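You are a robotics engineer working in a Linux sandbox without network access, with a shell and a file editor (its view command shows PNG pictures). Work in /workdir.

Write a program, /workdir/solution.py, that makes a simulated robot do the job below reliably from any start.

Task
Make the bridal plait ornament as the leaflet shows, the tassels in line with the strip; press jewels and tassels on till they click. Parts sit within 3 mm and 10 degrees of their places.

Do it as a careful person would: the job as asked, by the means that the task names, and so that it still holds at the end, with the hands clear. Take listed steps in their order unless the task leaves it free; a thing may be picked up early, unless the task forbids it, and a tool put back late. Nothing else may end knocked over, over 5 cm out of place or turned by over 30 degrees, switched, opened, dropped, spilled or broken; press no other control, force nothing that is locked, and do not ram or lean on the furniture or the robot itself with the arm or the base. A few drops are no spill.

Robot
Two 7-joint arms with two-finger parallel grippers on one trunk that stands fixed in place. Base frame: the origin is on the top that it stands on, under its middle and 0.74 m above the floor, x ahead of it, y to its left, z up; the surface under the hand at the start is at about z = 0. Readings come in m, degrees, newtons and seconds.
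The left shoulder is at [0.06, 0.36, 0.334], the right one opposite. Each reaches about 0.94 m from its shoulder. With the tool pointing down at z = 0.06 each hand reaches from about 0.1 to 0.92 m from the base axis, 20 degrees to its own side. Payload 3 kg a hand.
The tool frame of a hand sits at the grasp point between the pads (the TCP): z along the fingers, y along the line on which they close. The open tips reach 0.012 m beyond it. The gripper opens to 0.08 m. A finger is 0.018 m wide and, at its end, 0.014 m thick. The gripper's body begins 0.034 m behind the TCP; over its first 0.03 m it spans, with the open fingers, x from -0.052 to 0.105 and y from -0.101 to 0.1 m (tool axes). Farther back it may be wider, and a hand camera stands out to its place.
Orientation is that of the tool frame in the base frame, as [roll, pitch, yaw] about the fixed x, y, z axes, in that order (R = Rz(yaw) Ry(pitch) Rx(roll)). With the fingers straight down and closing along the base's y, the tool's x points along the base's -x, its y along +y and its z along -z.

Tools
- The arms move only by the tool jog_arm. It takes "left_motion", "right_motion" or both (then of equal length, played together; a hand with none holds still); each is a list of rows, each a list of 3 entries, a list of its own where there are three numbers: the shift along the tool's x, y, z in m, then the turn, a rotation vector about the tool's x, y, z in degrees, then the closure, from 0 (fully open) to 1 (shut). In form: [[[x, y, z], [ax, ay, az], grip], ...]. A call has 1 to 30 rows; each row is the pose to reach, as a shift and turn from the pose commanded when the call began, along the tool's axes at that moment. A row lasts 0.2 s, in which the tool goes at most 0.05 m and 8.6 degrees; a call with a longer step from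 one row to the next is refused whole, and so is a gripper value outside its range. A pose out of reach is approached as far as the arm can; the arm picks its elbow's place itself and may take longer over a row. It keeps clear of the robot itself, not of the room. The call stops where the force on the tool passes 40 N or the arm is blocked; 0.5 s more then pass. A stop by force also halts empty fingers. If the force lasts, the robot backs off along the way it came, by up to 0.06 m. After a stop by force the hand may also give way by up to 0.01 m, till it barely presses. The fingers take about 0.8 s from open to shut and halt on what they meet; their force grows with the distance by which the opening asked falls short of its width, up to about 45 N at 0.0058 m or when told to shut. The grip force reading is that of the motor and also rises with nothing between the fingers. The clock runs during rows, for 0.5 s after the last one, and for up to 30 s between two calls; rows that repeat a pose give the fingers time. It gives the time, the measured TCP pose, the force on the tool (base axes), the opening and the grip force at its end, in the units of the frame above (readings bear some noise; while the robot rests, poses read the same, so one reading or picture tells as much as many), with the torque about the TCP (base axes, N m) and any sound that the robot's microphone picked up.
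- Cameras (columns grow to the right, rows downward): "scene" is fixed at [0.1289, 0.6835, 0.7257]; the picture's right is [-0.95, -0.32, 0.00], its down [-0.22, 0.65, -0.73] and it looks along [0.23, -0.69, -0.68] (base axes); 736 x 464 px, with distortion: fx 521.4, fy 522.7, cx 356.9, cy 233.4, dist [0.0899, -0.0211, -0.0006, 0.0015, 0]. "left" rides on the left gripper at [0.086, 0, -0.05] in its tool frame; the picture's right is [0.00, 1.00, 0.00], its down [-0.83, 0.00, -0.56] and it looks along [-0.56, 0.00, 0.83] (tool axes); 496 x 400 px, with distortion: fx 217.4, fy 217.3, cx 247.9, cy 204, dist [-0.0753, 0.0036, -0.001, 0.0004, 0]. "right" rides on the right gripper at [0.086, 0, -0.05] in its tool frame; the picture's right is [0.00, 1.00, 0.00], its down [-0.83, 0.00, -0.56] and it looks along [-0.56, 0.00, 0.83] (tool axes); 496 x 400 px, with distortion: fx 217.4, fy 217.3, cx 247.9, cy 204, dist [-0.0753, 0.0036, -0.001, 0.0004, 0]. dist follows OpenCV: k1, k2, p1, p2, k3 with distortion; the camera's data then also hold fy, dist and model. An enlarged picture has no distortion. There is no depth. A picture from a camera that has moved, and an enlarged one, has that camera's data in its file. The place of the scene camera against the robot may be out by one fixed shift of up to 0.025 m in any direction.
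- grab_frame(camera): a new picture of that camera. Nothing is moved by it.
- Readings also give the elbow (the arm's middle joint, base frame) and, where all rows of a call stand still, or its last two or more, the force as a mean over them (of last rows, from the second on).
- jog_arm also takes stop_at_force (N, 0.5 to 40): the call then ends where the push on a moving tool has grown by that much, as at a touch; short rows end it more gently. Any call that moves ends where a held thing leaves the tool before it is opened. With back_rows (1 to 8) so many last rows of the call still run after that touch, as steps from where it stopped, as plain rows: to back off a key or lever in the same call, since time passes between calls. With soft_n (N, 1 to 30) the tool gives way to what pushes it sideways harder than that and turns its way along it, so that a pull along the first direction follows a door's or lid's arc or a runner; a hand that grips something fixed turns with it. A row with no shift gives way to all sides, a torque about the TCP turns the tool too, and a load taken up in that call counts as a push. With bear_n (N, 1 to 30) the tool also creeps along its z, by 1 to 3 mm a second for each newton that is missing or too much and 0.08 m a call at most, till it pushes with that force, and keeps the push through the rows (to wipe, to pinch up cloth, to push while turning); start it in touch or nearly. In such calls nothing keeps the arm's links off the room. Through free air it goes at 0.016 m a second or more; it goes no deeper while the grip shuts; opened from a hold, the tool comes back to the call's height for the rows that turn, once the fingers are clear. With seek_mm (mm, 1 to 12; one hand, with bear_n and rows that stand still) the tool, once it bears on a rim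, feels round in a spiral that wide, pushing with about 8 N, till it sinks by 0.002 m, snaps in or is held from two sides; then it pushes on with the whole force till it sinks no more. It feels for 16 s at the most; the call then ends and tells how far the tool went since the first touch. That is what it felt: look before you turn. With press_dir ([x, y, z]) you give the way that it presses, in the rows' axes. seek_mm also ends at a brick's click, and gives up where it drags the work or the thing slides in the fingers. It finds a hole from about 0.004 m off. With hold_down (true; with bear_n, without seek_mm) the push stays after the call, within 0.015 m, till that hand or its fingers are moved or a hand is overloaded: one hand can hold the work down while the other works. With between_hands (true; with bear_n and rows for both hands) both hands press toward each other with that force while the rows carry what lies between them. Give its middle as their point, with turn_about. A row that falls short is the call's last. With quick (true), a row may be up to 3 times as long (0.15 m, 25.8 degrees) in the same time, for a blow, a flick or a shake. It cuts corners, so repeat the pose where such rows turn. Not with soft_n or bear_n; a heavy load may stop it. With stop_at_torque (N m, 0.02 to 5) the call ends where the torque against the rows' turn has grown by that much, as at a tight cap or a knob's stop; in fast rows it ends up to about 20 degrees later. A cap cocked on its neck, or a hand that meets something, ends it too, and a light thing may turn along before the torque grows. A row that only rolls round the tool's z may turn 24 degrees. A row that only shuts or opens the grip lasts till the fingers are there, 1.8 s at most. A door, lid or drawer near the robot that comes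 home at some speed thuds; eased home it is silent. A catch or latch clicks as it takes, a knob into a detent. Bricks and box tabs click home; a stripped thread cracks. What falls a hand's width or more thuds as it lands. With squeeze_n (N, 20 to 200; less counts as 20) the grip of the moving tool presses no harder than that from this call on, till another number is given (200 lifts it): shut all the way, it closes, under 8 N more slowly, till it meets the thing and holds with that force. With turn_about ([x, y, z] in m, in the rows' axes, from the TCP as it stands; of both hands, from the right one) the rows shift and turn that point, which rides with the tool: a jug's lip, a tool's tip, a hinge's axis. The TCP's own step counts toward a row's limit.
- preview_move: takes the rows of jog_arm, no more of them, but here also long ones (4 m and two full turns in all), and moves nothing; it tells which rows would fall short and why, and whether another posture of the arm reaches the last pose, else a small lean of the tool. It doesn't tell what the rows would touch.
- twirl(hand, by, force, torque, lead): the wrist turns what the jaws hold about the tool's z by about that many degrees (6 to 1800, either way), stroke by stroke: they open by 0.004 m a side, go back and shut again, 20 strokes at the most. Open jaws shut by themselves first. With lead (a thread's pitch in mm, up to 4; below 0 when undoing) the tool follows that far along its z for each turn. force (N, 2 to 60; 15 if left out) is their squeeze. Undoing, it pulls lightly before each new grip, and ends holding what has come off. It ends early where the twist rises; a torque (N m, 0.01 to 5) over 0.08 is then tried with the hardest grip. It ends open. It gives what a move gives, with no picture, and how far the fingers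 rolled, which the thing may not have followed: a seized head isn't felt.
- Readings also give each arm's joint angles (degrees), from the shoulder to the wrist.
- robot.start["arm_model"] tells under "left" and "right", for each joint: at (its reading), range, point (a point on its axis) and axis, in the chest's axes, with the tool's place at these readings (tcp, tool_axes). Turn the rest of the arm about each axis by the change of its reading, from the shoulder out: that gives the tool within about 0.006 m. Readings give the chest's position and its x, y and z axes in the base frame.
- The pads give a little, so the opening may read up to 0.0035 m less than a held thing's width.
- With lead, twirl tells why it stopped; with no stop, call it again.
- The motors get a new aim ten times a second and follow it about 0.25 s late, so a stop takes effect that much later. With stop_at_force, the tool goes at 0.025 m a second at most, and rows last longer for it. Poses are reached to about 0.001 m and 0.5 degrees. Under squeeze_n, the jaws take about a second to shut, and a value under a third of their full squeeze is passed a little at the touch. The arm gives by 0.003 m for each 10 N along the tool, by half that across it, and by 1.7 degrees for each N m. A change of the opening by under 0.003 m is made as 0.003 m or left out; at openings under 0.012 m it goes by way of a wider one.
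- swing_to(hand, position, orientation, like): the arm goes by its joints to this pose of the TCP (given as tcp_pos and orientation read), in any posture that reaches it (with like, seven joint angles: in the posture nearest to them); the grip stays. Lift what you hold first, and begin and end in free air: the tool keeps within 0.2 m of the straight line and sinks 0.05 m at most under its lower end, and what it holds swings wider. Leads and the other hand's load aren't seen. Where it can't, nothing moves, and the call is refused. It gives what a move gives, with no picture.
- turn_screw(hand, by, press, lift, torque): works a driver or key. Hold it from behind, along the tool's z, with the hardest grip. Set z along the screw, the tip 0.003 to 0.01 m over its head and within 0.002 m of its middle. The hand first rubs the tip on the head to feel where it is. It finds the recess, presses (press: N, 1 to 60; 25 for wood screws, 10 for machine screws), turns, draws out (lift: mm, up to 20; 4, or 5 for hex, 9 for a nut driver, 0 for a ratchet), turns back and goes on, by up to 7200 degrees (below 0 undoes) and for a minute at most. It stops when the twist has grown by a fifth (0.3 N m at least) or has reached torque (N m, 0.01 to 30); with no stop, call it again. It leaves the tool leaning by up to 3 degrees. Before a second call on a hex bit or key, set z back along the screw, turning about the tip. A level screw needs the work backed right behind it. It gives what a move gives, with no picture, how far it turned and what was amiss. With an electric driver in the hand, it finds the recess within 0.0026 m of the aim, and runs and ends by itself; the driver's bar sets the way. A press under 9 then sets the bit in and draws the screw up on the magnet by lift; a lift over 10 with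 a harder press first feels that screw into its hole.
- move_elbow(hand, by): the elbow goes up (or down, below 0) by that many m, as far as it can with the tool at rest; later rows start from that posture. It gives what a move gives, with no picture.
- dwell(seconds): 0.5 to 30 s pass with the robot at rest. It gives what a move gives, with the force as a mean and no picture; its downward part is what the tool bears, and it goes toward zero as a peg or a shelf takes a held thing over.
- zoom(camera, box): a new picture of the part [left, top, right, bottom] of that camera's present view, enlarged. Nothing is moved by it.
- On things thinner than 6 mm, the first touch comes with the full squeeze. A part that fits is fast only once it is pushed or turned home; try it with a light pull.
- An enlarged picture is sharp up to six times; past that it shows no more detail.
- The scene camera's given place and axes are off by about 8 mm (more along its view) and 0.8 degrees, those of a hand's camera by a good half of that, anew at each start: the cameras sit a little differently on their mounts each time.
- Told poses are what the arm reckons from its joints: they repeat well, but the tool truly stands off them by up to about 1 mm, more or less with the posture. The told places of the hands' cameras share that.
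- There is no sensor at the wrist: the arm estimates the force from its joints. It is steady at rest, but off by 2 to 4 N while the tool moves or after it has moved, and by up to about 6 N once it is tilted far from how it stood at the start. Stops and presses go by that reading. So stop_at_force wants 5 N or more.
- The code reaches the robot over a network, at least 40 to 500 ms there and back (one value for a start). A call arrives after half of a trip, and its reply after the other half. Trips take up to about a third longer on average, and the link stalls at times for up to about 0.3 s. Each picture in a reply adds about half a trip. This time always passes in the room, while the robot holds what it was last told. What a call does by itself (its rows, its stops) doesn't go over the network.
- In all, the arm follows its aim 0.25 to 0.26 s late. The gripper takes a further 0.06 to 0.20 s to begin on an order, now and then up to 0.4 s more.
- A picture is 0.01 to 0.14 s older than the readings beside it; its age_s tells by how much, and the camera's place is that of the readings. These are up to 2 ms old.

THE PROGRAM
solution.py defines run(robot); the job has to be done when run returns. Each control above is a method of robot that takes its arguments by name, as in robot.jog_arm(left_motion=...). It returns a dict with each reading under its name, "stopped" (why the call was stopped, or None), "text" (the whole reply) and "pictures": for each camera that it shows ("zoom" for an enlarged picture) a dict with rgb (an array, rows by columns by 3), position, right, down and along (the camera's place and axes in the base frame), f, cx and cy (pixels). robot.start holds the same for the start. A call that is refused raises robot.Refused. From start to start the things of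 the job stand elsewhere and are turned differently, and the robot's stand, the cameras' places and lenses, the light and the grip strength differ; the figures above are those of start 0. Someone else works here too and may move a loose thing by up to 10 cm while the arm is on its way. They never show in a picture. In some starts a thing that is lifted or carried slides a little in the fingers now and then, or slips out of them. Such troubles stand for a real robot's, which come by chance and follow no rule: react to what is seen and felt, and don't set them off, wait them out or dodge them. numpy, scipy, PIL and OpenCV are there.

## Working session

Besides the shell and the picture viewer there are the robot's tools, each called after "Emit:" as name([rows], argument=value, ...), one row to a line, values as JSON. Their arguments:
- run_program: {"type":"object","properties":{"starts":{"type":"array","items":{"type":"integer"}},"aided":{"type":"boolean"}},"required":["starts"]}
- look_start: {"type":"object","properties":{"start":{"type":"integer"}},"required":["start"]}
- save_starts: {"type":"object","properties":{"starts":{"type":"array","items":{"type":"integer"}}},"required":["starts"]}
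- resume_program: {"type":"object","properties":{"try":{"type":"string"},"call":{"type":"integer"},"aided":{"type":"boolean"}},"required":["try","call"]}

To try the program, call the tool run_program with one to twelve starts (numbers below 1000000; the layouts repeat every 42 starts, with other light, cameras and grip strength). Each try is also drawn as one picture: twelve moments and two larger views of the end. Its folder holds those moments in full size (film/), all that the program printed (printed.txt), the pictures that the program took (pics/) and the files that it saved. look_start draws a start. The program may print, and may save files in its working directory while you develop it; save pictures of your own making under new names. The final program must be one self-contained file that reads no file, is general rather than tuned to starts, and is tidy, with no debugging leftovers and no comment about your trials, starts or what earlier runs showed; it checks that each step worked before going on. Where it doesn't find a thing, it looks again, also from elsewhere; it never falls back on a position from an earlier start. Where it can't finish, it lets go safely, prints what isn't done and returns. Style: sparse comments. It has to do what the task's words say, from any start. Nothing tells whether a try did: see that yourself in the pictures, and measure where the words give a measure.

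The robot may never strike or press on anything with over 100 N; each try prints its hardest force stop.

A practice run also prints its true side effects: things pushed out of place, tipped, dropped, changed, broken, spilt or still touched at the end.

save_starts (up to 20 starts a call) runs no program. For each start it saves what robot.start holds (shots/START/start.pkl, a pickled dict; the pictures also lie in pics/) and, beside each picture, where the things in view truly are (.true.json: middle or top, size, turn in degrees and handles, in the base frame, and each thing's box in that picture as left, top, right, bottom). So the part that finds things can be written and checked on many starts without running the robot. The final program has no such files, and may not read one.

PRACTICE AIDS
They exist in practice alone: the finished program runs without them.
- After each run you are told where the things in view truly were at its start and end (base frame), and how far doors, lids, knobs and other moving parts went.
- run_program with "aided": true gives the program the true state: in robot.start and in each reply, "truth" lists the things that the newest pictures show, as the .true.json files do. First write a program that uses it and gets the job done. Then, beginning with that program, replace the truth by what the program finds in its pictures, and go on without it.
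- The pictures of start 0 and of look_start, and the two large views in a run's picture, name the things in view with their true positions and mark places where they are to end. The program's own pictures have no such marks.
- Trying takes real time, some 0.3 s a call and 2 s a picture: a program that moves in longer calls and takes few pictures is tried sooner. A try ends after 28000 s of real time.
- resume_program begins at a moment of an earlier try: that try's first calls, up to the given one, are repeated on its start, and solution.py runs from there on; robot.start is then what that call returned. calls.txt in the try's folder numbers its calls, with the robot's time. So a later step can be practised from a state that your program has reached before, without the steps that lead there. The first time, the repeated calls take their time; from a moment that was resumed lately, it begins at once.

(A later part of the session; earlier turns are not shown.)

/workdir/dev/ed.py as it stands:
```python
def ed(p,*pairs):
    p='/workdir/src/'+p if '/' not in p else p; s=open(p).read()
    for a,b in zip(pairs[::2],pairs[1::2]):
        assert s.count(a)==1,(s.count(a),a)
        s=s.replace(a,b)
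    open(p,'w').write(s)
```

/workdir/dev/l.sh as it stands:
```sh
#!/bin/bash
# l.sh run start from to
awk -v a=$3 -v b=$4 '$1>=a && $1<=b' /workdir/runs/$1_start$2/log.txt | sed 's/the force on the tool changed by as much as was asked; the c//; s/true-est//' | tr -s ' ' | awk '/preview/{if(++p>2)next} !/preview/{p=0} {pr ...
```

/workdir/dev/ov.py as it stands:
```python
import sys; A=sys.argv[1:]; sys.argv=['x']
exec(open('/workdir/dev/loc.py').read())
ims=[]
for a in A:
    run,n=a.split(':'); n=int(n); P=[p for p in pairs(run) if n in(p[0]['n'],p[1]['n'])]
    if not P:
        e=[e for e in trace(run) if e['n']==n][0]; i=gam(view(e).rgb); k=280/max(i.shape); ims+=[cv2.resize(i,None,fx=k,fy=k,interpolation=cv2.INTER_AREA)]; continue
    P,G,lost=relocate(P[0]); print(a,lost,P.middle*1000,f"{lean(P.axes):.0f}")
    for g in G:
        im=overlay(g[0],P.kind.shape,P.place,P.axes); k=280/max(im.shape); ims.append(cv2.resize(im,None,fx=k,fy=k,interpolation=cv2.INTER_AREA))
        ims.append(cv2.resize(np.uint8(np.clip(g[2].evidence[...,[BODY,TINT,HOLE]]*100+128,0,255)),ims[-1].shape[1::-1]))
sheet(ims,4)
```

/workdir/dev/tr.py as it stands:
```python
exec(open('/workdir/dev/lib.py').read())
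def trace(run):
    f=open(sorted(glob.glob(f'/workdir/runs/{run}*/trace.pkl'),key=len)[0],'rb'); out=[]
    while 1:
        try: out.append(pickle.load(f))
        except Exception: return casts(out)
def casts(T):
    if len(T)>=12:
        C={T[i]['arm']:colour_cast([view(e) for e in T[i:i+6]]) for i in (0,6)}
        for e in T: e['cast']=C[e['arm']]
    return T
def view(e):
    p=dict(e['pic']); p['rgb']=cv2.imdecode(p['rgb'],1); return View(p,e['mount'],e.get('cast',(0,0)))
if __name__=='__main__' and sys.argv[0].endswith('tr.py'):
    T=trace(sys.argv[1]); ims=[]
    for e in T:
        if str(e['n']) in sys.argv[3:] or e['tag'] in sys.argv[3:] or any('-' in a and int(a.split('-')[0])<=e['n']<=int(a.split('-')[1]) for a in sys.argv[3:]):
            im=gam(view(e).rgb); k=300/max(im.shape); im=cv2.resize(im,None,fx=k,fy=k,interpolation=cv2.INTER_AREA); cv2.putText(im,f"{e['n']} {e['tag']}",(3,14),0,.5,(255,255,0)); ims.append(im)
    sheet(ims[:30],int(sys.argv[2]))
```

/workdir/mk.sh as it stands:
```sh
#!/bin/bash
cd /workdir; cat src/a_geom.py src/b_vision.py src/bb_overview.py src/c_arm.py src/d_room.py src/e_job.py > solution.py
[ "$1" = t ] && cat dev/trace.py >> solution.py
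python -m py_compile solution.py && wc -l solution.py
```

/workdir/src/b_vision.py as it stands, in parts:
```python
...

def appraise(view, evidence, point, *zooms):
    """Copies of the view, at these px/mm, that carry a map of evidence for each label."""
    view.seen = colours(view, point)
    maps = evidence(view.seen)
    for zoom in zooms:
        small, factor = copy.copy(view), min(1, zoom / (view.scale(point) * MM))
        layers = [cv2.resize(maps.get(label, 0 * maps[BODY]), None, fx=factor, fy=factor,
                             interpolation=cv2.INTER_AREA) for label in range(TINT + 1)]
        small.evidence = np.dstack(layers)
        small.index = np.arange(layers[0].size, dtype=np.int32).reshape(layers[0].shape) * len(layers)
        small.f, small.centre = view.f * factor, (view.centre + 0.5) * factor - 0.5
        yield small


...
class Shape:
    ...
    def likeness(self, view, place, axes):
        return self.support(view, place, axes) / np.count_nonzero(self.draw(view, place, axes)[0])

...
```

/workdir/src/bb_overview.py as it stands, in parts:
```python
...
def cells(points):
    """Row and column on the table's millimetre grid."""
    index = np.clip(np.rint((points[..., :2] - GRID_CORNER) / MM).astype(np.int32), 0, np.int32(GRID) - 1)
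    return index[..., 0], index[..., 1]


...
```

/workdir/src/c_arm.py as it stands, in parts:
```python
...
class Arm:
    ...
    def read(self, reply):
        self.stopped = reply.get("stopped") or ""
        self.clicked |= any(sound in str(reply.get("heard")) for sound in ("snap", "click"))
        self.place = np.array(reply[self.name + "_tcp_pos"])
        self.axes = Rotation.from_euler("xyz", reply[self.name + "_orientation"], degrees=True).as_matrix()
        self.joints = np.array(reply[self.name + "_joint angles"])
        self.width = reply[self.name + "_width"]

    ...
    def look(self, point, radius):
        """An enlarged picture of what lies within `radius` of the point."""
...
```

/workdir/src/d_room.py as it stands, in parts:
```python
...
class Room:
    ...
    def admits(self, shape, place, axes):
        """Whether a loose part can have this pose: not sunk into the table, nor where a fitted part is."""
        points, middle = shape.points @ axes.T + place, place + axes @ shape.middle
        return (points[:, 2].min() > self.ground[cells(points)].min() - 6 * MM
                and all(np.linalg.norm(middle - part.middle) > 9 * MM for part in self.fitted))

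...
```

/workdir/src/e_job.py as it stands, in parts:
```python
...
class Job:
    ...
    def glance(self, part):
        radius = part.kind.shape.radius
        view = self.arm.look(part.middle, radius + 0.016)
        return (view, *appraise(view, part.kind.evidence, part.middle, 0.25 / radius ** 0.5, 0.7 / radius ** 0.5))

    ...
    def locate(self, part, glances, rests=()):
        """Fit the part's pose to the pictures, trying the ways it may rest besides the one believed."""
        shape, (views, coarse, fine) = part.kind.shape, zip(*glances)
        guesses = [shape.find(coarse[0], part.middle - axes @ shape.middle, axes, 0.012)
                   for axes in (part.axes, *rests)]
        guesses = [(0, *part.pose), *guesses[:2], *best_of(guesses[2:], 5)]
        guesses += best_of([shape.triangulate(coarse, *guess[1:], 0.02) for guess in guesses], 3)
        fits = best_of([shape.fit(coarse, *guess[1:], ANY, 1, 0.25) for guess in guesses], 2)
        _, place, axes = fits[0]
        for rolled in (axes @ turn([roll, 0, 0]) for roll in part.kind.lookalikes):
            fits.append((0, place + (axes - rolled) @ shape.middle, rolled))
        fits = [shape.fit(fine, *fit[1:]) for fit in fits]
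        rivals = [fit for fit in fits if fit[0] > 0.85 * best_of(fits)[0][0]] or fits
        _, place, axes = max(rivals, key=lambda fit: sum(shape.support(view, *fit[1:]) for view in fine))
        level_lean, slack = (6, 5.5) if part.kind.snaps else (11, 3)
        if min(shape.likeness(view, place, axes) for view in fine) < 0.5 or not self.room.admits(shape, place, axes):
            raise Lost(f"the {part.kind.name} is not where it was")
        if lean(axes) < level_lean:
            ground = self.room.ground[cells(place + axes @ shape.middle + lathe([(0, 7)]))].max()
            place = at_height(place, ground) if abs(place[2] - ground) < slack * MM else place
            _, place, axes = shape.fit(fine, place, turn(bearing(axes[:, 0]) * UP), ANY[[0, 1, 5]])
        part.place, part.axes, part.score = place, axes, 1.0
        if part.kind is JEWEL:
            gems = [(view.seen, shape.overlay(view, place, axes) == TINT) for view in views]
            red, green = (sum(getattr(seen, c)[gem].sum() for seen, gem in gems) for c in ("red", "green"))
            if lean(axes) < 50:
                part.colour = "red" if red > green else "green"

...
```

```bash
cd /workdir && dev/l.sh 046 2020 420 536 | cut -c1-190; dev/l.sh 046 2016 285 300| cut -c1-190;  dev/l.sh 046 2016 340 356| cut -c1-190; dev/l.sh 046 2019 430 510 | cut -c1-190
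```

```text
420 546 heard snap
420 546 stop [326.6 68.5 36.5] [0.8, -0.4, 0.0]
420 546 release [326.6 68.5 36.5] h264 t-0 j[ 47. 27. 9. 135. -12. 19. -18.]
422 550 == tassel 3 (real 479 cpu 38)
428 557 loc r None [192.3 235.3 0. ] lean 0 yaw -152 | [-1. -0.1 -0.6] tilt 1 yaw 27.0
429 557 take 10.0 w68.5 a0 s0 [167.6 223.1 17.5] h298 t-15 -> RELAY [149.1 50.6 18. ] h330 t-15
433 566 width 68.3 held [ 5.6 -27.5 18.3] pitch -15.0 yaw 90 j[ 58. 31. 20. 125. 1. 14. -45.]
437 573 release [149.8 50.3 20.3] h330 t-15 j[ 41. 27. 32. 151. 17. 4. -97.]
445 584 loc r None [165.1 73.4 0. ] lean 0 yaw -121 | [-0.8 0.2 -0.6] tilt 1 yaw 59.0
449 588 loc r None [165.1 73.2 0. ] lean 0 yaw -121 | [-0.8 0.3 -0.6] tilt 1 yaw 59.0
449 588 take 1.3 w13.5 a0 s0 [165.1 73.4 16. ] h59 t0 -> FIT [378.4 68.7 36.5] h270 t0
453 597 width 13.4 held [-0.3 0. 17.3] pitch 0.1 yaw 180 j[ 60. 15. 14. 147. -12. 18. -154.]
456 603 pin origin [352.9 -89.7]
458 605 slide(tool) [-0.6 1.6 1. ] tilt 2/0 yaw -88.0
460 606 straight h267.2 | [-3.1 0.7 -1.3] tilt 2 yaw -88.0
461 610 stop [378.8 68.5 39.1] [1.1, -0.4, 3.2]
462 610 straight h267.2 | [-1.1 0.7 -1.5] tilt 2 yaw -91.0
463 615 stop [378.5 68.8 32.9] [1.0, -1.3, 8.0]
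464 615 straight h267.2 | [-2.8 -0.6 2.7] tilt 6 yaw -89.0
466 619 straight h267.2 | [-2.9 -0.5 3.3] tilt 6 yaw -89.0
468 620 straight h267.2 | [-2.9 -0.5 3.3] tilt 6 yaw -89.0
469 621 SETBACK Obstructed no click | [176.2 45.3 20.4] tilt 0 yaw -92.0
473 630 release [163.8 75.2 16.4] h300 t-0 j[ 82. 25. -4. 144. 10. 11. -51.]
481 636 stock tN(150,99)1.00
486 644 SETBACK Lost the tassel is not where it was | [-83.9 -53.3 0.2] tilt 1 yaw -85.0
492 648 stock tN(68,47)0.75
497 657 loc r None [69.6 18.9 0. ] lean 0 yaw 96 | [-0.9 -0.4 -0.6] tilt 1 yaw -85.0
498 657 take 16.2 w68.5 a0 s0 [74.4 47. 21.8] h186 t58 -> RELAY [153.8 56.5 22.3] h240 t58
502 666 width 68.0 held [-13.7 -27.5 16.6] pitch 57.9 yaw 90 j[ 79. 26. -10. 134. 58. 72. 17.]
505 671 release [153.2 55.9 20.7] h240 t58 j[ 82. 46. -10. 104. 16. 89. 1.]
514 686 loc r None [172.5 34.2 0. ] lean 0 yaw 149 | [ 0. 0.5 -0.6] tilt 1 yaw -31.0
517 689 loc r None [172.5 34.1 0. ] lean 0 yaw 149 | [ 0. 0.6 -0.6] tilt 1 yaw -31.0
517 689 take 0.7 w13.5 a0 s0 [172.5 34.2 16. ] h329 t0 -> FIT [378.5 68.4 36.5] h270 t0
521 698 width 13.4 held [ 0.4 0. 14.4] pitch -0.2 yaw -180 j[ 70. 11. 4. 154. -2. 15. -74.]
524 701 pin origin [352.9 -91.1]
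526 703 slide(tool) [-0.1 0.9 0.2] tilt 1/0 yaw -90.0
527 703 straight h270.3 | [-0.9 0.1 -0.2] tilt 1 yaw -90.0
528 707 stop [378.3 68.1 36.1] [-0.1, -0.6, 1.8]
529 707 straight h270.3 | [-0.2 -0.2 -0.2] tilt 1 yaw -90.0
530 711 heard snap
530 711 stop [378.3 68.4 34.1] [1.6, 1.3, 2.5]
530 711 release [378.3 68.4 34.1] h270 t-0 j[ 64. 30. -9. 129. 12. 22. -46.]
536 722 END real 664 cpu 53 MB 521 []
293 326 SETBACK Lost the jewel is not where it was | [42.9 -9. -2. ] tilt 0 yaw -62.0
299 329 stock tN(177,174)0.98 tN(343,333)0.98 tN(234,79)0.97 jr(225,-257)0.91 jr(355,-258)0.89 jg(208,259)0.65 jg(289,-179)0.99
349 398 SETBACK Lost the jewel is not where it was | [-1.2 0.5 -2. ] tilt 0 yaw -75.0
355 403 stock tN(177,174)0.98 tN(343,333)0.98 tN(234,79)0.97 jr(225,-257)0.91
430 548 == tassel 3 (real 505 cpu 37)
436 559 loc r None [322.3 438.4 21.4] lean 179 yaw -8 | [-0.5 1.4 -0.4] tilt 179 yaw 172.0
437 559 preview row 3, 4, 5 (row 3: the arm is stretched; short by 0.001 m and 38.0 degrees; another posture of the arm reaches the last pose)
438 559 preview row 4, 5, 6 (row 4: the arm is stretched; short by 0.001 m and 38.0 degrees; another posture of the arm reaches the last pose)
442 571 loc r None [322.4 438.5 20.9] lean 179 yaw -8 | [-0.5 1.4 0.3] tilt 179 yaw 172.0
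442 571 take 31.5 w68.5 a0 s0 [349.1 431.7 17.4] h262 t-25 -> RELAY [270. 56.1 28. ] h270 t52
446 579 width 68.0 held [-3.8 27.5 -1.4] pitch 154.6 yaw -90 j[ 68. 66. 2. 61. 7. 29. -19.]
451 594 release [ 456.1 -321.3 15.8] h210 t52 j[ 33. 41. -20. 117. -2. 74. -18.]
458 604 loc r None [ 444.3 -296.4 12.8] lean 106 yaw -62 | [ 0.9 0.5 -0.1] tilt 108 yaw 118.0
461 608 loc r None [ 444.3 -296.2 12.5] lean 107 yaw -62 | [1. 0.4 0.1] tilt 108 yaw 118.0
461 608 take 26.1 w68.5 a0 s0 [ 447.3 -326.4 17.1] h223 t-15 -> RELAY [ 455.1 -372. 16.5] h210 t52
465 616 width 68.7 held [-9.8 27.5 6.5] pitch 91.7 yaw -90 j[ -17. 12. 30. 156. 71. 2. -102.]
468 622 stop [ 455. -371.8 21.8] [-1.3, 0.2, -3.6]
468 622 release [ 455. -371.8 21.8] h210 t52 j[ 26. 39. -19. 120. -8. 72. -19.]
475 631 loc r None [ 438.6 -348.8 12.3] lean 107 yaw -67 | [1. 0.2 0.2] tilt 108 yaw 113.0
476 631 take 25.9 w68.5 a0 s0 [ 440.5 -377.9 17. ] h203 t0 -> RELAY [270. 56. 28.] h270 t52
480 640 width 68.0 held [-9.4 27.5 4.7] pitch 106.8 yaw -90 j[ 16. 9. -16. 159. 10. 13. -33.]
483 649 release [269.5 57.1 31.2] h270 t52 j[ 66. 45. 4. 102. -18. 84. -9.]
490 657 loc r None [241.6 56.9 19.2] lean 71 yaw 1 | [-0.4 0.6 -0.1] tilt 72 yaw -179.0
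491 657 take 11.5 w68.5 a0 s0 [269.4 46.2 28.7] h271 t-15 -> RELAY [270. 5.6 28.5] h270 t52
495 666 width 68.0 held [-7.4 27.5 13.2] pitch 55.9 yaw -90 j[ 34. 18. 26. 152. 7. -2. -40.]
498 672 release [269.3 7.4 29.2] h270 t52 j[ 72. 39. -4. 113. -16. 77. -12.]
505 682 loc r None [242.5 1. 12. ] lean 0 yaw -1 | [-0. 0.2 -0.6] tilt 1 yaw 180.0
509 690 loc r None [242.5 0.8 12. ] lean 0 yaw -0 | [-0. 0.4 -0.6] tilt 1 yaw 180.0
509 690 take 2.3 w13.5 a0 s0 [242.5 1. 28. ] h179 t0 -> FIT [378.1 168.4 36.5] h270 t0
```

```bash
cd /workdir && python dev/ov.py 046_start2016:349 046_start2016:355; python dev/loc.py 046_start2016 jewel | head -12;python dev/ov.py 046_start2016:349 046_start2016:355 ; sed -n '461,470p' runs/046_start2020/calls.txt | cut -c1-220
```

```text
046_start2016:349 LOST [208.24 259.45   9.  ] 0
046_start2016 242  [-0.3 -0.1 -0.2] lean 0/0 [1.16, 1.17] 0.7s
046_start2016 266  [-0.1  0.3 -0.2] lean 0/0 [1.13, 0.78] 0.7s
046_start2016 291 LOST [-0.1  2.  -2. ] lean 0/0 [0.28, -1.25] 0.7s
046_start2016 302  [-1.3 -0.  -0.2] lean 0/0 [1.12, 0.91] 0.7s
046_start2016 322  [-0.8 -0.1 -0.2] lean 0/0 [1.13, 1.05] 0.7s
046_start2016 347 LOST [-1.2  0.5 -2. ] lean 0/0 [0.19, 0.72] 0.7s
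046_start2016 380  [ 0.4 -0.6 -0.2] lean 0/0 [0.55, 1.1] 0.7s
046_start2016 409  [-0.1  0.6 -0.2] lean 0/0 [1.05, 1.15] 0.8s
046_start2016:349 LOST [208.24 259.45   9.  ] 0
461 609.9 s jog_arm
462 610.0 s zoom
463 614.9 s jog_arm
464 615.0 s zoom
465 619.1 s jog_arm
466 619.2 s zoom
467 620.2 s jog_arm
468 620.4 s zoom
469 621.4 s jog_arm
470 623.5 s jog_arm
```

View /workdir/dev/t.png

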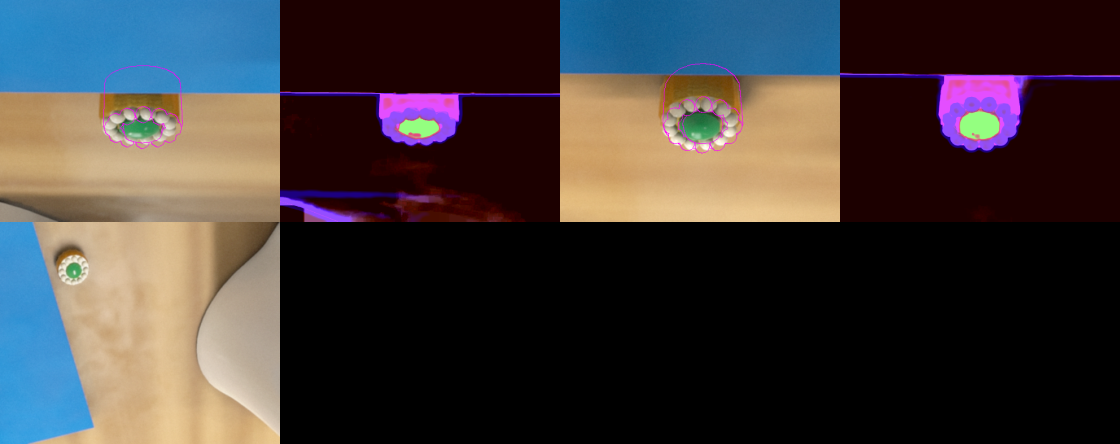

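```bash
cd /workdir && python dev/ov.py 043_start107:608 039_start5:327 038_start65:282 038_start7:369 040_start29:371 042_start37:535
```

```text
043_start107:608  [ 430.63 -365.36   19.2 ] 0
039_start5:327  [ 207.41 -277.      7.2 ] 0
038_start65:282  [ 430.37 -364.79   19.2 ] 0
038_start7:369  [ 315.18 -322.48    7.2 ] 0
040_start29:371  [ 206.5  -311.05   10.  ] 103
042_start37:535  [ 76.97 217.14  10.6 ] 0
```

View /workdir/dev/t.png

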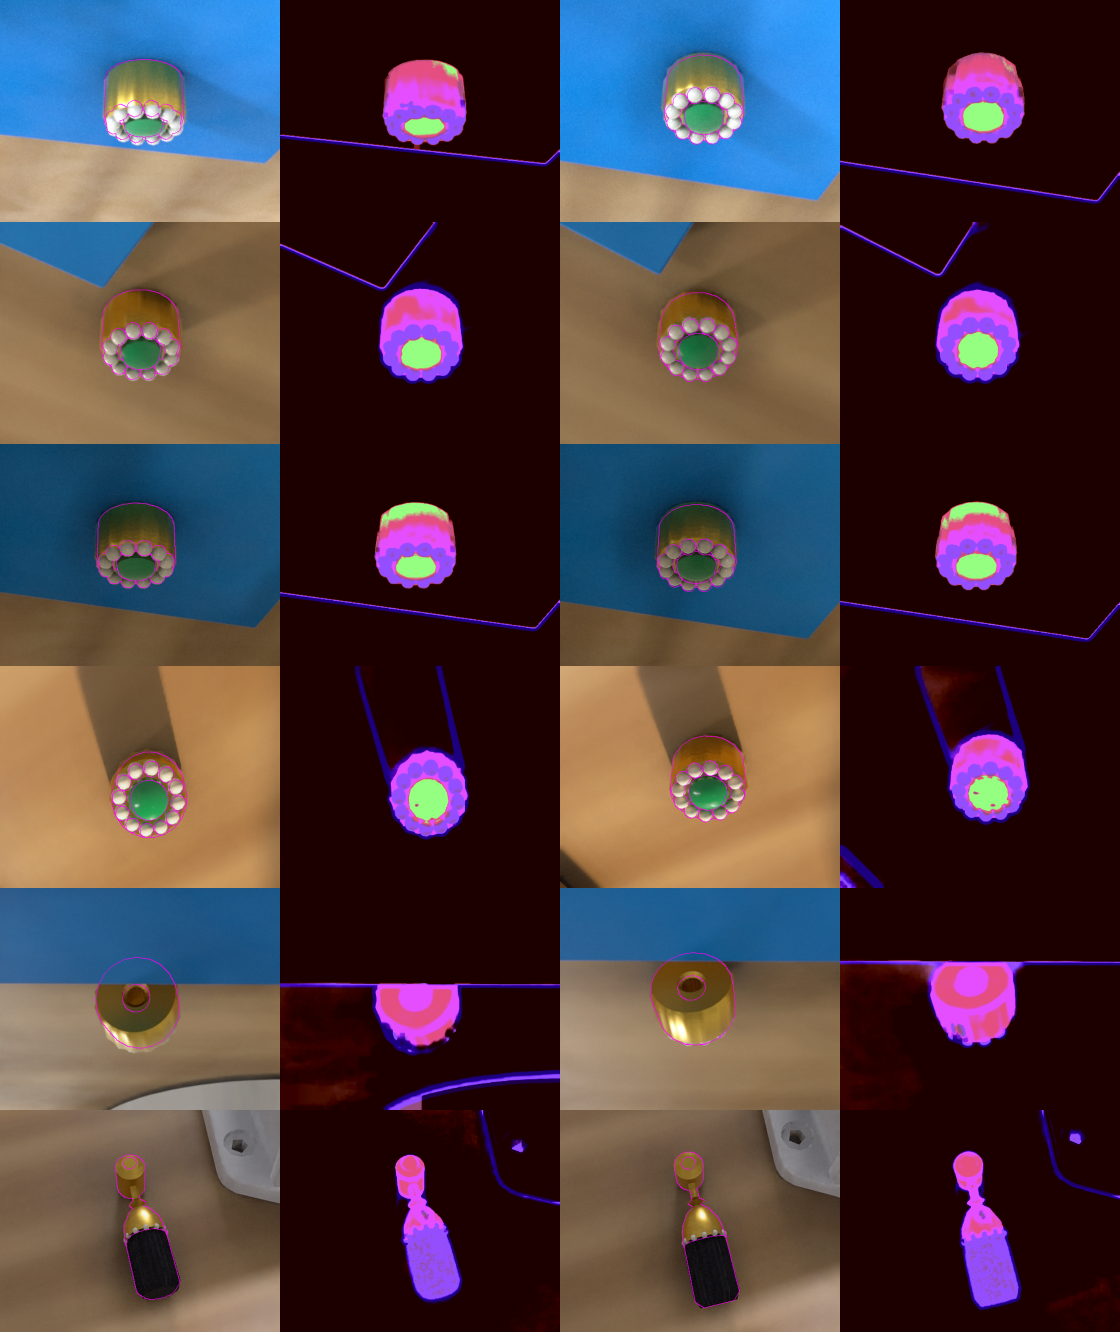

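```bash
cd /workdir && cat > /tmp/e.py <<'E'
exec(open('dev/ed.py').read())
ed('src/b_vision.py',
'''def appraise(view,''','''def beside_board(evidence):
    """The evidence for a part on the table, some of which the board's edge may hide."""
    return lambda seen: {label: layer * (1 - 0.8 * seen.blue) for label, layer in evidence(seen).items()}


def appraise(view,''')
ed('src/e_job.py',
'''        radius = part.kind.shape.radius
        view = self.arm.look(part.middle, radius + 0.016)
        return (view, *appraise(view, part.kind.evidence, part.middle,''','''        radius, evidence = part.kind.shape.radius, part.kind.evidence
        if not self.room.ground[cells(part.middle)]:
            evidence = beside_board(evidence)
        view = self.arm.look(part.middle, radius + 0.016)
        return (view, *appraise(view, evidence, part.middle,''')
E
python /tmp/e.py && ./mk.sh t; (python dev/locall.py 0 046 043 042 040 039 038 > /tmp/b0.txt &  python dev/locall.py 1 046 043 042 040 039 038 > /tmp/b1.txt; wait); cat /tmp/b0.txt /tmp/b1.txt; python dev/loc.py 046_start2016 jewel 347 380
```

```text
1732 solution.py
043_start79 499 tassel  [0.8 0.3 0.6] lean 120/108 0.87
043_start48 505 tassel  [ 0.2 -0.  -0.2] lean 119/108 0.96
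043_start48 528 tassel  [-0.6 -0.4  0.8] lean 123/108 0.86
043_start107 608 jewel  [-0.6  2.4 -0.2] lean 0/0 0.90
040_start29 312 jewel LOST [ 0.9  1.3 -2. ] lean 0/0 -1.27
040_start29 371 jewel  [-1.5 -0.  -0.4] lean 101/90 0.69
040_start29 425 jewel  [-1.7 -0.4 -0.7] lean 46/44 0.86
039_start5 327 jewel  [ 2.6  1.  -0.2] lean 0/0 1.09
039_start26 283 jewel  [0.8 0.6 1.8] lean 177/180 1.06
039_start18 359 jewel  [ 0.1  0.6 -2.6] lean 180/180 1.07
038_start65 282 jewel  [ 0.6  1.8 -0.2] lean 0/0 0.95
038_start20 321 jewel LOST [ 3.9  5.5 -2. ] lean 75/90 -0.28
038_start20 392 jewel  [ 1.9 -0.4 -0.1] lean 173/180 1.02
wreath 192 [0.66 0.7  0.74 0.81]
jewel 115 [0.78 0.84 0.92 1.03]
tassel 71 [0.8  0.81 0.83 0.87]
046_start2016 291 jewel LOST [-0.1  2.  -2. ] lean 0/0 -1.25
043_start44 462 tassel  [-0.9 -1.2  0.6] lean 118/108 0.87
042_start41 247 jewel LOST [ 0.9  4.4 -2. ] lean 0/0 -1.28
042_start37 414 tassel LOST [-0.9  1.6  1. ] lean 0/1 -0.97
042_start37 477 tassel  [0.5 0.3 0. ] lean 117/108 0.89
042_start37 535 tassel  [ 0.   1.9 -0.6] lean 0/1 0.97
040_start34 417 tassel  [-0.3  0.  -0.3] lean 88/72 0.88
040_start31 291 jewel  [-0.1  1.3 -2.1] lean 179/180 0.77
039_start24 361 tassel FALSE [162. 237.  11.] 0.94 [-1. -1. -1.]
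038_start7 369 jewel  [ 1.8  0.5 -0.2] lean 0/0 1.07
038_start19 212 wreath  [-0.4 -1.7 -0. ] lean 0/0 0.79
wreath 203 [0.63 0.69 0.73 0.81]
jewel 116 [0.54 0.72 0.87 1.02]
tassel 99 [0.69 0.82 0.83 0.91]
046_start2016 347  [ 0.8 -0.2 -0.2] lean 0/0 [0.54, 1.01] 0.7s
046_start2016 380  [ 0.3 -0.5 -0.2] lean 0/0 [0.7, 1.11] 0.8s
```

```bash
cd /workdir && cat > /tmp/e.py <<'E'
exec(open('dev/ed.py').read())
ed('src/b_vision.py','(1 - 0.8 * seen.blue)','(1 - 0.65 * seen.blue)')
ed('src/e_job.py',
'''        if min(shape.likeness(view, place, axes) for view in fine) < 0.5 or not self.room.admits(shape, place, axes):
''','''        likeness = [shape.likeness(view, place, axes) for view in fine]
        if min(likeness) < 0.35 or np.mean(likeness) < 0.55 or not self.room.admits(shape, place, axes):
''')
E
python /tmp/e.py && ./mk.sh t; (python dev/locall.py 0 046 043 042 040 039 038 jewel > /tmp/b0.txt &  python dev/locall.py 1 046 043 042 040 039 038 jewel > /tmp/b1.txt; wait); cat /tmp/b0.txt /tmp/b1.txt; python dev/loc.py 046_start2016 jewel 347 380; python dev/loc.py 045_start1002 jewel | cut -c1-100
```

```text
1733 solution.py
043_start107 608 jewel  [-0.6  2.4 -0.2] lean 0/0 0.90
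040_start29 312 jewel LOST [ 0.9  1.3 -2. ] lean 0/0 -1.27
040_start29 371 jewel  [-2.   0.1 -0.4] lean 104/90 0.68
040_start29 425 jewel  [-1.7 -0.4 -0.8] lean 46/44 0.84
039_start5 327 jewel  [ 2.6  1.  -0.2] lean 0/0 1.09
039_start26 283 jewel  [0.8 0.6 1.8] lean 177/180 1.06
039_start18 359 jewel  [ 0.1  0.6 -2.6] lean 180/180 1.07
038_start65 282 jewel  [ 0.6  1.8 -0.2] lean 0/0 0.95
038_start20 321 jewel LOST [ 3.9  5.5 -2. ] lean 75/90 -0.28
038_start20 392 jewel  [ 1.9 -0.4 -0.1] lean 173/180 1.02
jewel 115 [0.78 0.84 0.92 1.03]
046_start2016 291 jewel LOST [-0.1  2.  -2. ] lean 0/0 -1.25
042_start41 247 jewel LOST [ 0.9  4.4 -2. ] lean 0/0 -1.28
040_start31 291 jewel  [-0.1  1.3 -2.1] lean 179/180 0.77
038_start7 369 jewel  [ 1.8  0.5 -0.2] lean 0/0 1.07
jewel 116 [0.48 0.7  0.87 1.02]
046_start2016 347  [ 0.8 -0.2 -0.2] lean 0/0 [0.48, 1.0] 0.6s
046_start2016 380  [ 0.3 -0.5 -0.2] lean 0/0 [0.67, 1.11] 0.6s
045_start1002 240  [-189.4  231.9   -7.2] lean 0/0 [1.03, 1.18] 0.6s
045_start1002 264  [-230.4  -68.3  -19.2] lean 0/0 [1.12, 0.94] 0.6s
045_start1002 275 LOST [-230.3  -68.3  -19.2] lean 0/0 [-1.29, -1.24] 0.6s
045_start1002 286  [-303.1  -53.7  -19.2] lean 0/0 [1.16, 1.07] 0.5s
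045_start1002 306  [-204.3   -4.1  -10.7] lean 92/0 [1.04, 1.02] 0.6s
045_start1002 323  [-270.    -3.5  -19.2] lean 0/0 [1.13, 1.0] 0.6s
045_start1002 347  [-241.6  213.8  -19.2] lean 0/0 [1.11, 1.09] 0.6s
045_start1002 372 LOST [-195.1 -317.8   -9. ] lean 0/0 [-0.09, 0.33] 0.6s
045_start1002 437 LOST [-351.8   -8.1   -9. ] lean 0/0 [-0.15, 0.0] 0.7s
045_start1002 454 LOST [-332.9    9.7   -9. ] lean 0/0 [-0.79, -0.84] 0.7s
045_start1002 535 LOST [-351.8   -8.1   -9. ] lean 0/0 [0.13, -0.12] 0.6s
045_start1002 616 LOST [-351.8   -8.1   -9. ] lean 0/0 [-0.13, -0.2] 0.7s
045_start1002 697 LOST [-351.8   -8.1   -9. ] lean 0/0 [0.1, -0.16] 0.7s
045_start1002 746 LOST [-342.6  -57.3   -9. ] lean 0/0 [-0.88, 0.21] 0.7s
045_start1002 757  [-352.6 -126.7  -39.5] lean 0/0 [0.96, 1.15] 0.7s
045_start1002 768 LOST [-323.3 -165.1  -21. ] lean 0/0 [-0.51, -0.31] 0.6s
045_start1002 817  [-353.   -30.7  -38.9] lean 0/0 [0.98, 0.64] 0.8s
045_start1002 850  [-352.8   23.8  -37.8] lean 15/0 [0.78, 0.37] 0.7s
045_start1002 861  [-174.8  186.9   -7.2] lean 0/0 [1.09, 1.2] 0.6s
```

```bash
cd /workdir && python dev/loc.py 040_start29 jewel | cut -c1-100;  python dev/ov.py 040_start29:371 040_start29:425
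```

```text
040_start29 250  [-0.5 -0.3 -0.2] lean 0/0 [1.19, 0.99] 0.6s
040_start29 268  [-0.  -0.3 -0.2] lean 0/0 [1.22, 0.96] 0.6s
040_start29 287  [-0.3 -0.  -0.2] lean 0/0 [1.15, 0.94] 0.6s
040_start29 312 LOST [ 0.9  1.3 -2. ] lean 0/0 [0.6, -1.27] 0.5s
040_start29 329  [-1.2  0.4 -0.2] lean 0/0 [1.19, 1.22] 0.5s
040_start29 351  [ 0.1  0.8 -0.2] lean 0/0 [0.89, 1.07] 0.6s
040_start29 371  [-2.   0.1 -0.4] lean 104/90 [0.68, 0.92] 0.6s
040_start29 388  [ 0.1  0.1 -0. ] lean 90/90 [0.84, 0.82] 0.5s
040_start29 404  [-0.3  0.4 -0.2] lean 0/0 [1.16, 0.99] 0.6s
040_start29 425  [-1.7 -0.4 -0.8] lean 46/44 [0.84, 1.02] 0.6s
040_start29 441  [ 1.   0.1 -0.2] lean 0/0 [0.93, 1.05] 0.6s
040_start29:371  [ 207.95 -311.08   10.37] 104
040_start29:425  [ 212.73 -360.56   12.77] 46
```

View /workdir/dev/t.png

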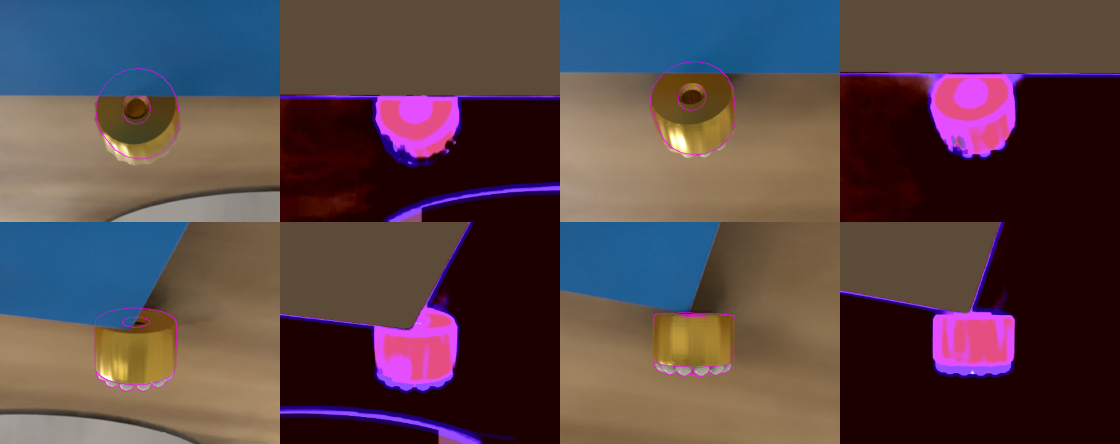

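Emit:
run_program(starts=[2021,2022,2023,2024,2025,2026], aided=true)

```text
start 2021: the program ran to its end; ended at 590 s after 451 calls; force stops 0; side effects: none; picture: runs/047_start2021/film.png
truly, at the start (base frame, m): large bud wreath middle [0.448, 0.087, 0.028], turned -90.0 degrees; large bud wreath middle [0.448, 0.342, 0.028], turned -59.0 degrees; medium bud wreath middle [0.448, -0.083, 0.028], turned -28.0 degrees; medium bud wreath middle [0.448, 0.257, 0.028], turned 3.0 degrees; small bud wreath middle [0.448, 0.002, 0.028], turned 34.0 degrees; small bud wreath middle [0.448, 0.172, 0.028], turned 65.0 degrees; jewel middle [0.252, 0.128, 0.019], turned 0.0 degrees; jewel middle [0.162, -0.039, 0.007], turned -122.0 degrees; jewel middle [0.179, -0.141, 0.007], turned -142.0 degrees; jewel middle [0.21, -0.276, 0.007], turned -105.0 degrees; jewel middle [0.204, -0.074, 0.007], turned -141.0 degrees; jewel middle [0.234, 0.169, 0.019], turned -30.0 degrees; tassel middle [0.294, 0.292, 0.022], turned -94.0 degrees; tassel middle [0.181, 0.057, 0.01], turned -117.0 degrees; tassel middle [0.373, 0.36, 0.022], turned 70.0 degrees; silk kerchief middle [0.362, 0.559, 0.026], its own corners [[0.254, 0.54, 0.064], [0.275, 0.655, 0.0], [0.502, 0.521, 0.001], [0.413, 0.435, 0.036]], 27% lying open
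truly, at the end (base frame, m): large bud wreath middle [0.352, -0.149, 0.025], turned -135.0 degrees; large bud wreath middle [0.352, -0.085, 0.025], turned -119.0 degrees; medium bud wreath middle [0.351, -0.026, 0.025], turned 18.0 degrees; medium bud wreath middle [0.352, 0.029, 0.025], turned 48.0 degrees; small bud wreath middle [0.352, 0.08, 0.025], turned 84.0 degrees; small bud wreath middle [0.352, 0.126, 0.025], turned 110.0 degrees; jewel middle [0.352, 0.08, 0.038], turned -15.0 degrees; jewel middle [0.352, 0.029, 0.038], turned -92.0 degrees; jewel middle [0.352, -0.149, 0.038], turned -127.0 degrees; jewel middle [0.352, -0.085, 0.038], turned -59.0 degrees; jewel middle [0.352, -0.026, 0.038], turned -59.0 degrees; jewel middle [0.352, 0.126, 0.038], turned -45.0 degrees; tassel middle [0.352, 0.225, 0.031], turned -91.0 degrees; tassel middle [0.326, 0.195, 0.031], turned -89.0 degrees; tassel middle [0.378, 0.195, 0.031], turned -89.0 degrees
The ornament is complete.

start 2022: the program ran to its end; ended at 952 s after 567 calls; force stops 0; side effects: none; picture: runs/047_start2022/film.png
truly, at the start (base frame, m): large bud wreath middle [0.398, 0.037, 0.028], turned -90.0 degrees; large bud wreath middle [0.398, 0.292, 0.028], turned -59.0 degrees; medium bud wreath middle [0.398, -0.133, 0.028], turned -28.0 degrees; medium bud wreath middle [0.398, 0.207, 0.028], turned 3.0 degrees; small bud wreath middle [0.398, -0.048, 0.028], turned 34.0 degrees; small bud wreath middle [0.398, 0.122, 0.028], turned 65.0 degrees; jewel middle [0.14, -0.138, 0.007], turned -60.0 degrees; jewel middle [0.18, 0.062, 0.019], turned -109.0 degrees; jewel middle [0.134, -0.091, 0.007], turned 23.0 degrees; jewel middle [0.14, -0.222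, 0.007], turned 146.0 degrees; jewel middle [0.116, 0.171, 0.007], turned 11.0 degrees; jewel middle [0.212, -0.343, 0.007], turned 114.0 degrees; tassel middle [0.252, 0.314, 0.022], turned 75.0 degrees; tassel middle [0.131, 0.127, 0.01], turned -141.0 degrees; tassel middle [0.32, 0.253, 0.022], turned -90.0 degrees; plait ornament leaflet middle [0.562, 0.041, 0.133], turned -89.0 degrees
truly, at the end (base frame, m): large bud wreath middle [0.303, -0.196, 0.025], turned -135.0 degrees; large bud wreath middle [0.303, -0.133, 0.025], turned -103.0 degrees; medium bud wreath middle [0.304, -0.073, 0.025], turned 1.0 degrees; medium bud wreath middle [0.304, -0.019, 0.025], turned 47.0 degrees; small bud wreath middle [0.304, 0.033, 0.025], turned 79.0 degrees; small bud wreath middle [0.304, 0.078, 0.025], turned 108.0 degrees; jewel middle [0.303, -0.073, 0.038], turned -31.0 degrees; jewel middle [0.304, 0.079, 0.038], turned -125.0 degrees; jewel middle [0.304, 0.033, 0.038], turned 31.0 degrees; jewel middle [0.304, -0.018, 0.038], turned -179.0 degrees; jewel middle [0.303, -0.196, 0.038], turned 86.0 degrees; jewel middle [0.303, -0.132, 0.038], turned -164.0 degrees; tassel middle [0.33, 0.148, 0.031], turned -89.0 degrees; tassel middle [0.278, 0.148, 0.031], turned -89.0 degrees; tassel middle [0.304, 0.178, 0.031], turned -90.0 degrees
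The ornament is complete.

start 2023: the program ran to its end; ended at 712 s after 502 calls; force stops 0; side effects: none; picture: runs/047_start2023/film.png
truly, at the start (base frame, m): large bud wreath middle [0.448, 0.087, 0.028], turned -90.0 degrees; large bud wreath middle [0.448, 0.342, 0.028], turned -59.0 degrees; medium bud wreath middle [0.448, -0.083, 0.028], turned -28.0 degrees; medium bud wreath middle [0.448, 0.257, 0.028], turned 3.0 degrees; small bud wreath middle [0.448, 0.002, 0.028], turned 34.0 degrees; small bud wreath middle [0.448, 0.172, 0.028], turned 65.0 degrees; jewel middle [0.188, -0.262, 0.007], turned 0.0 degrees; jewel middle [0.186, 0.268, 0.007], turned -173.0 degrees; jewel middle [0.188, 0.091, 0.007], turned 5.0 degrees; jewel middle [0.193, 0.003, 0.007], turned -45.0 degrees; jewel middle [0.188, -0.083, 0.007], turned -86.0 degrees; jewel middle [0.186, -0.194, 0.007], turned -118.0 degrees; tassel middle [0.197, 0.202, 0.017], turned 179.0 degrees; tassel middle [0.31, 0.357, 0.022], turned -139.0 degrees; tassel middle [0.339, 0.301, 0.022], turned -5.0 degrees; plait ornament leaflet middle [0.616, 0.077, 0.133], turned -94.0 degrees
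truly, at the end (base frame, m): large bud wreath middle [0.357, -0.148, 0.025], turned -120.0 degrees; large bud wreath middle [0.357, -0.085, 0.025], turned -119.0 degrees; medium bud wreath middle [0.356, -0.025, 0.025], turned 18.0 degrees; medium bud wreath middle [0.355, 0.03, 0.025], turned 33.0 degrees; small bud wreath middle [0.356, 0.08, 0.025], turned 78.0 degrees; small bud wreath middle [0.355, 0.126, 0.025], turned 34.0 degrees; jewel middle [0.357, -0.148, 0.038], turned 20.0 degrees; jewel middle [0.355, 0.03, 0.038], turned 153.0 degrees; jewel middle [0.355, 0.081, 0.038], turned -10.0 degrees; jewel middle [0.355, 0.127, 0.038], turned 1.0 degrees; jewel middle [0.356, -0.025, 0.038], turned -72.0 degrees; jewel middle [0.356, -0.084, 0.038], turned -60.0 degrees; tassel middle [0.328, 0.196, 0.031], turned -90.0 degrees; tassel middle [0.38, 0.196, 0.031], turned -90.0 degrees; tassel middle [0.354, 0.226, 0.031], turned -90.0 degrees
The ornament is complete.

start 2024: the program ran to its end; ended at 591 s after 448 calls; force stops 0; side effects: none; picture: runs/047_start2024/film.png
truly, at the start (base frame, m): large bud wreath middle [0.448, -0.013, 0.028], turned -90.0 degrees; large bud wreath middle [0.448, 0.242, 0.028], turned -59.0 degrees; medium bud wreath middle [0.448, -0.183, 0.028], turned -28.0 degrees; medium bud wreath middle [0.448, 0.157, 0.028], turned 3.0 degrees; small bud wreath middle [0.448, -0.098, 0.028], turned 34.0 degrees; small bud wreath middle [0.448, 0.072, 0.028], turned 65.0 degrees; jewel middle [0.19, -0.108, 0.007], turned -120.0 degrees; jewel middle [0.246, -0.082, 0.019], turned -125.0 degrees; jewel middle [0.25, 0.037, 0.019], turned 131.0 degrees; jewel middle [0.205, -0.223, 0.007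], turned -4.0 degrees; jewel middle [0.176, 0.081, 0.007], turned 68.0 degrees; jewel middle [0.427, -0.293, 0.019], turned 152.0 degrees; tassel middle [0.258, 0.249, 0.022], turned 150.0 degrees; tassel middle [0.231, 0.162, 0.022], turned 41.0 degrees; tassel middle [0.234, -0.018, 0.022], turned -178.0 degrees; plait ornament leaflet middle [0.629, -0.013, 0.133], turned -90.0 degrees
truly, at the end (base frame, m): large bud wreath middle [0.353, -0.249, 0.025], turned -120.0 degrees; large bud wreath middle [0.352, -0.185, 0.025], turned -103.0 degrees; medium bud wreath middle [0.352, -0.125, 0.025], turned 2.0 degrees; medium bud wreath middle [0.351, -0.07, 0.025], turned 18.0 degrees; small bud wreath middle [0.351, -0.02, 0.025], turned 64.0 degrees; small bud wreath middle [0.35, 0.026, 0.025], turned 21.0 degrees; jewel middle [0.352, -0.125, 0.038], turned -75.0 degrees; jewel middle [0.351, 0.026, 0.038], turned -110.0 degrees; jewel middle [0.351, -0.02, 0.038], turned 132.0 degrees; jewel middle [0.352, -0.07, 0.038], turned -78.0 degrees; jewel middle [0.353, -0.249, 0.038], turned 52.0 degrees; jewel middle [0.352, -0.185, 0.038], turned 153.0 degrees; tassel middle [0.376, 0.096, 0.031], turned -90.0 degrees; tassel middle [0.35, 0.126, 0.031], turned -90.0 degrees; tassel middle [0.324, 0.096, 0.031], turned -89.0 degrees
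The ornament is complete.

start 2025: the program ran to its end; ended at 667 s after 509 calls; force stops 0; side effects: none; picture: runs/047_start2025/film.png
truly, at the start (base frame, m): large bud wreath middle [0.448, 0.087, 0.028], turned -90.0 degrees; large bud wreath middle [0.448, 0.342, 0.028], turned -59.0 degrees; medium bud wreath middle [0.448, -0.083, 0.028], turned -28.0 degrees; medium bud wreath middle [0.448, 0.257, 0.028], turned 3.0 degrees; small bud wreath middle [0.448, 0.002, 0.028], turned 34.0 degrees; small bud wreath middle [0.448, 0.172, 0.028], turned 65.0 degrees; jewel middle [0.205, -0.13, 0.01], turned 85.0 degrees; jewel middle [0.202, 0.08, 0.007], turned -164.0 degrees; jewel middle [0.243, -0.243, 0.019], turned 27.0 degrees; jewel middle [0.165, -0.229, 0.007], turned -174.0 degrees; jewel middle [0.271, 0.188, 0.019], turned -75.0 degrees; jewel middle [0.246, 0.126, 0.019], turned 176.0 degrees; tassel middle [0.217, 0.25, 0.017], turned -38.0 degrees; tassel middle [0.162, -0.028, 0.01], turned -98.0 degrees; tassel middle [0.267, 0.343, 0.022], turned 88.0 degrees; plait ornament leaflet middle [0.602, 0.053, 0.133], turned -92.0 degrees
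truly, at the end (base frame, m): large bud wreath middle [0.354, -0.148, 0.025], turned -134.0 degrees; large bud wreath middle [0.354, -0.084, 0.025], turned -119.0 degrees; medium bud wreath middle [0.353, -0.025, 0.025], turned 32.0 degrees; medium bud wreath middle [0.353, 0.03, 0.025], turned -12.0 degrees; small bud wreath middle [0.353, 0.081, 0.025], turned 79.0 degrees; small bud wreath middle [0.353, 0.126, 0.025], turned 109.0 degrees; jewel middle [0.354, -0.148, 0.038], turned -4.0 degrees; jewel middle [0.353, 0.03, 0.038], turned 135.0 degrees; jewel middle [0.353, -0.025, 0.038], turned 42.0 degrees; jewel middle [0.354, -0.084, 0.038], turned -144.0 degrees; jewel middle [0.353, 0.081, 0.038], turned -90.0 degrees; jewel middle [0.353, 0.127, 0.038], turned 161.0 degrees; tassel middle [0.353, 0.226, 0.031], turned -90.0 degrees; tassel middle [0.379, 0.196, 0.031], turned -90.0 degrees; tassel middle [0.327, 0.196, 0.031], turned -91.0 degrees
The ornament is complete.

start 2026: the program ran to its end; ended at 827 s after 531 calls; force stops 0; side effects: none; picture: runs/047_start2026/film.png
truly, at the start (base frame, m): large bud wreath middle [0.448, 0.087, 0.028], turned -90.0 degrees; large bud wreath middle [0.448, 0.342, 0.028], turned -59.0 degrees; medium bud wreath middle [0.448, -0.083, 0.028], turned -28.0 degrees; medium bud wreath middle [0.448, 0.257, 0.028], turned 3.0 degrees; small bud wreath middle [0.448, 0.002, 0.028], turned 34.0 degrees; small bud wreath middle [0.448, 0.172, 0.028], turned 65.0 degrees; jewel middle [0.377, -0.251, 0.019], turned 84.0 degrees; jewel middle [0.175, 0.306, 0.007], turned -108.0 degrees; jewel middle [0.212, 0.013, 0.012], turned -112.0 degrees; jewel middle [0.183, -0.131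, 0.007], turned -103.0 degrees; jewel middle [0.195, 0.178, 0.007], turned -40.0 degrees; jewel middle [0.266, -0.25, 0.019], turned 115.0 degrees; tassel middle [0.301, 0.263, 0.022], turned 100.0 degrees; tassel middle [0.227, 0.253, 0.022], turned 178.0 degrees; tassel middle [0.248, 0.089, 0.022], turned -135.0 degrees; plait ornament leaflet middle [0.615, 0.08, 0.133], turned -90.0 degrees
truly, at the end (base frame, m): large bud wreath middle [0.352, -0.149, 0.025], turned -135.0 degrees; large bud wreath middle [0.353, -0.085, 0.025], turned -120.0 degrees; medium bud wreath middle [0.354, -0.025, 0.025], turned 1.0 degrees; medium bud wreath middle [0.353, 0.03, 0.025], turned -27.0 degrees; small bud wreath middle [0.354, 0.08, 0.025], turned 79.0 degrees; small bud wreath middle [0.354, 0.126, 0.025], turned 110.0 degrees; jewel middle [0.353, -0.025, 0.038], turned 99.0 degrees; jewel middle [0.353, 0.03, 0.038], turned -134.0 degrees; jewel middle [0.354, 0.08, 0.038], turned -133.0 degrees; jewel middle [0.353, -0.085, 0.038], turned 149.0 degrees; jewel middle [0.352, -0.149, 0.038], turned -86.0 degrees; jewel middle [0.354, 0.126, 0.038], turned 130.0 degrees; tassel middle [0.355, 0.226, 0.031], turned -91.0 degrees; tassel middle [0.381, 0.195, 0.031], turned -91.0 degrees; tassel middle [0.328, 0.196, 0.031], turned -90.0 degrees
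The ornament is complete.
```

```bash
cd /workdir && python dev/sum.py 047 500 | grep -v "| stops=.$"
```

```text
##### 047_start2021 451  590 END real 546 cpu 36 MB 520 []
##### 047_start2022 567  952 END real 802 cpu 67 MB 521 []
  green jewel 1 | 266:slide[1.7, -0.3, -0.2]t0
  green jewel 5 | 346:relay(w20 t-33>52); 351:Setback the grip on the jewel failed; 356:Lost the jewel is not where it was; 372:relay(w20 t-33>52); 388:relay(w20 t-15>52)
  tassel 2 | 471:relay(w68.5 t-15>-33); 485:LOC[0.1, 0.3, -0.1] 123/108; 488:LOC[-0.0, 0.1, 0.6] 125/108; 489:relay(w68.5 t52>-33)
  tassel 3 | 528:relay(w68.5 t0>0)
##### 047_start2023 502  712 END real 654 cpu 51 MB 520 []
  red jewel 2 | 276:slide[1.8, -0.4, 0.1]t0
  green jewel 3 | 285:LOC[1.6, -2.1, -0.2] 0/0; 295:slide[2.3, 0.0, -0.7]t0; stops=4
  green jewel 5 | 341:relay(w20 t-33>52); 358:relay(w20 t-15>52)
  tassel 2 | 445:relay(w20 t0>15)
##### 047_start2024 448  591 END real 522 cpu 37 MB 520 []
##### 047_start2025 509  667 END real 600 cpu 45 MB 520 []
  red jewel 4 | 327:slide[2.1, -0.2, 0.1]t0
  red jewel 6 | 359:relay(w20 t-15>52); stops=3
  tassel 1 | 405:relay(w13.5 t0>-15); stops=3
  tassel 2 | 446:relay(w68.5 t0>0)
##### 047_start2026 531  827 END real 718 cpu 51 MB 523 []
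  red jewel 2 | 268:relay(w20 t15>-25); stops=3
  green jewel 3 | 314:relay(w20 t-30>-25); 338:slide[2.1, -0.1, 0.3]t0
  green jewel 5 | 372:LOC[-0.3, 0.8, -0.7] 171/180; 375:relay(w20 t42>-33); 391:relay(w20 t42>-25); stops=3
  tassel 1 | 453:relay(w20 t0>0)
```

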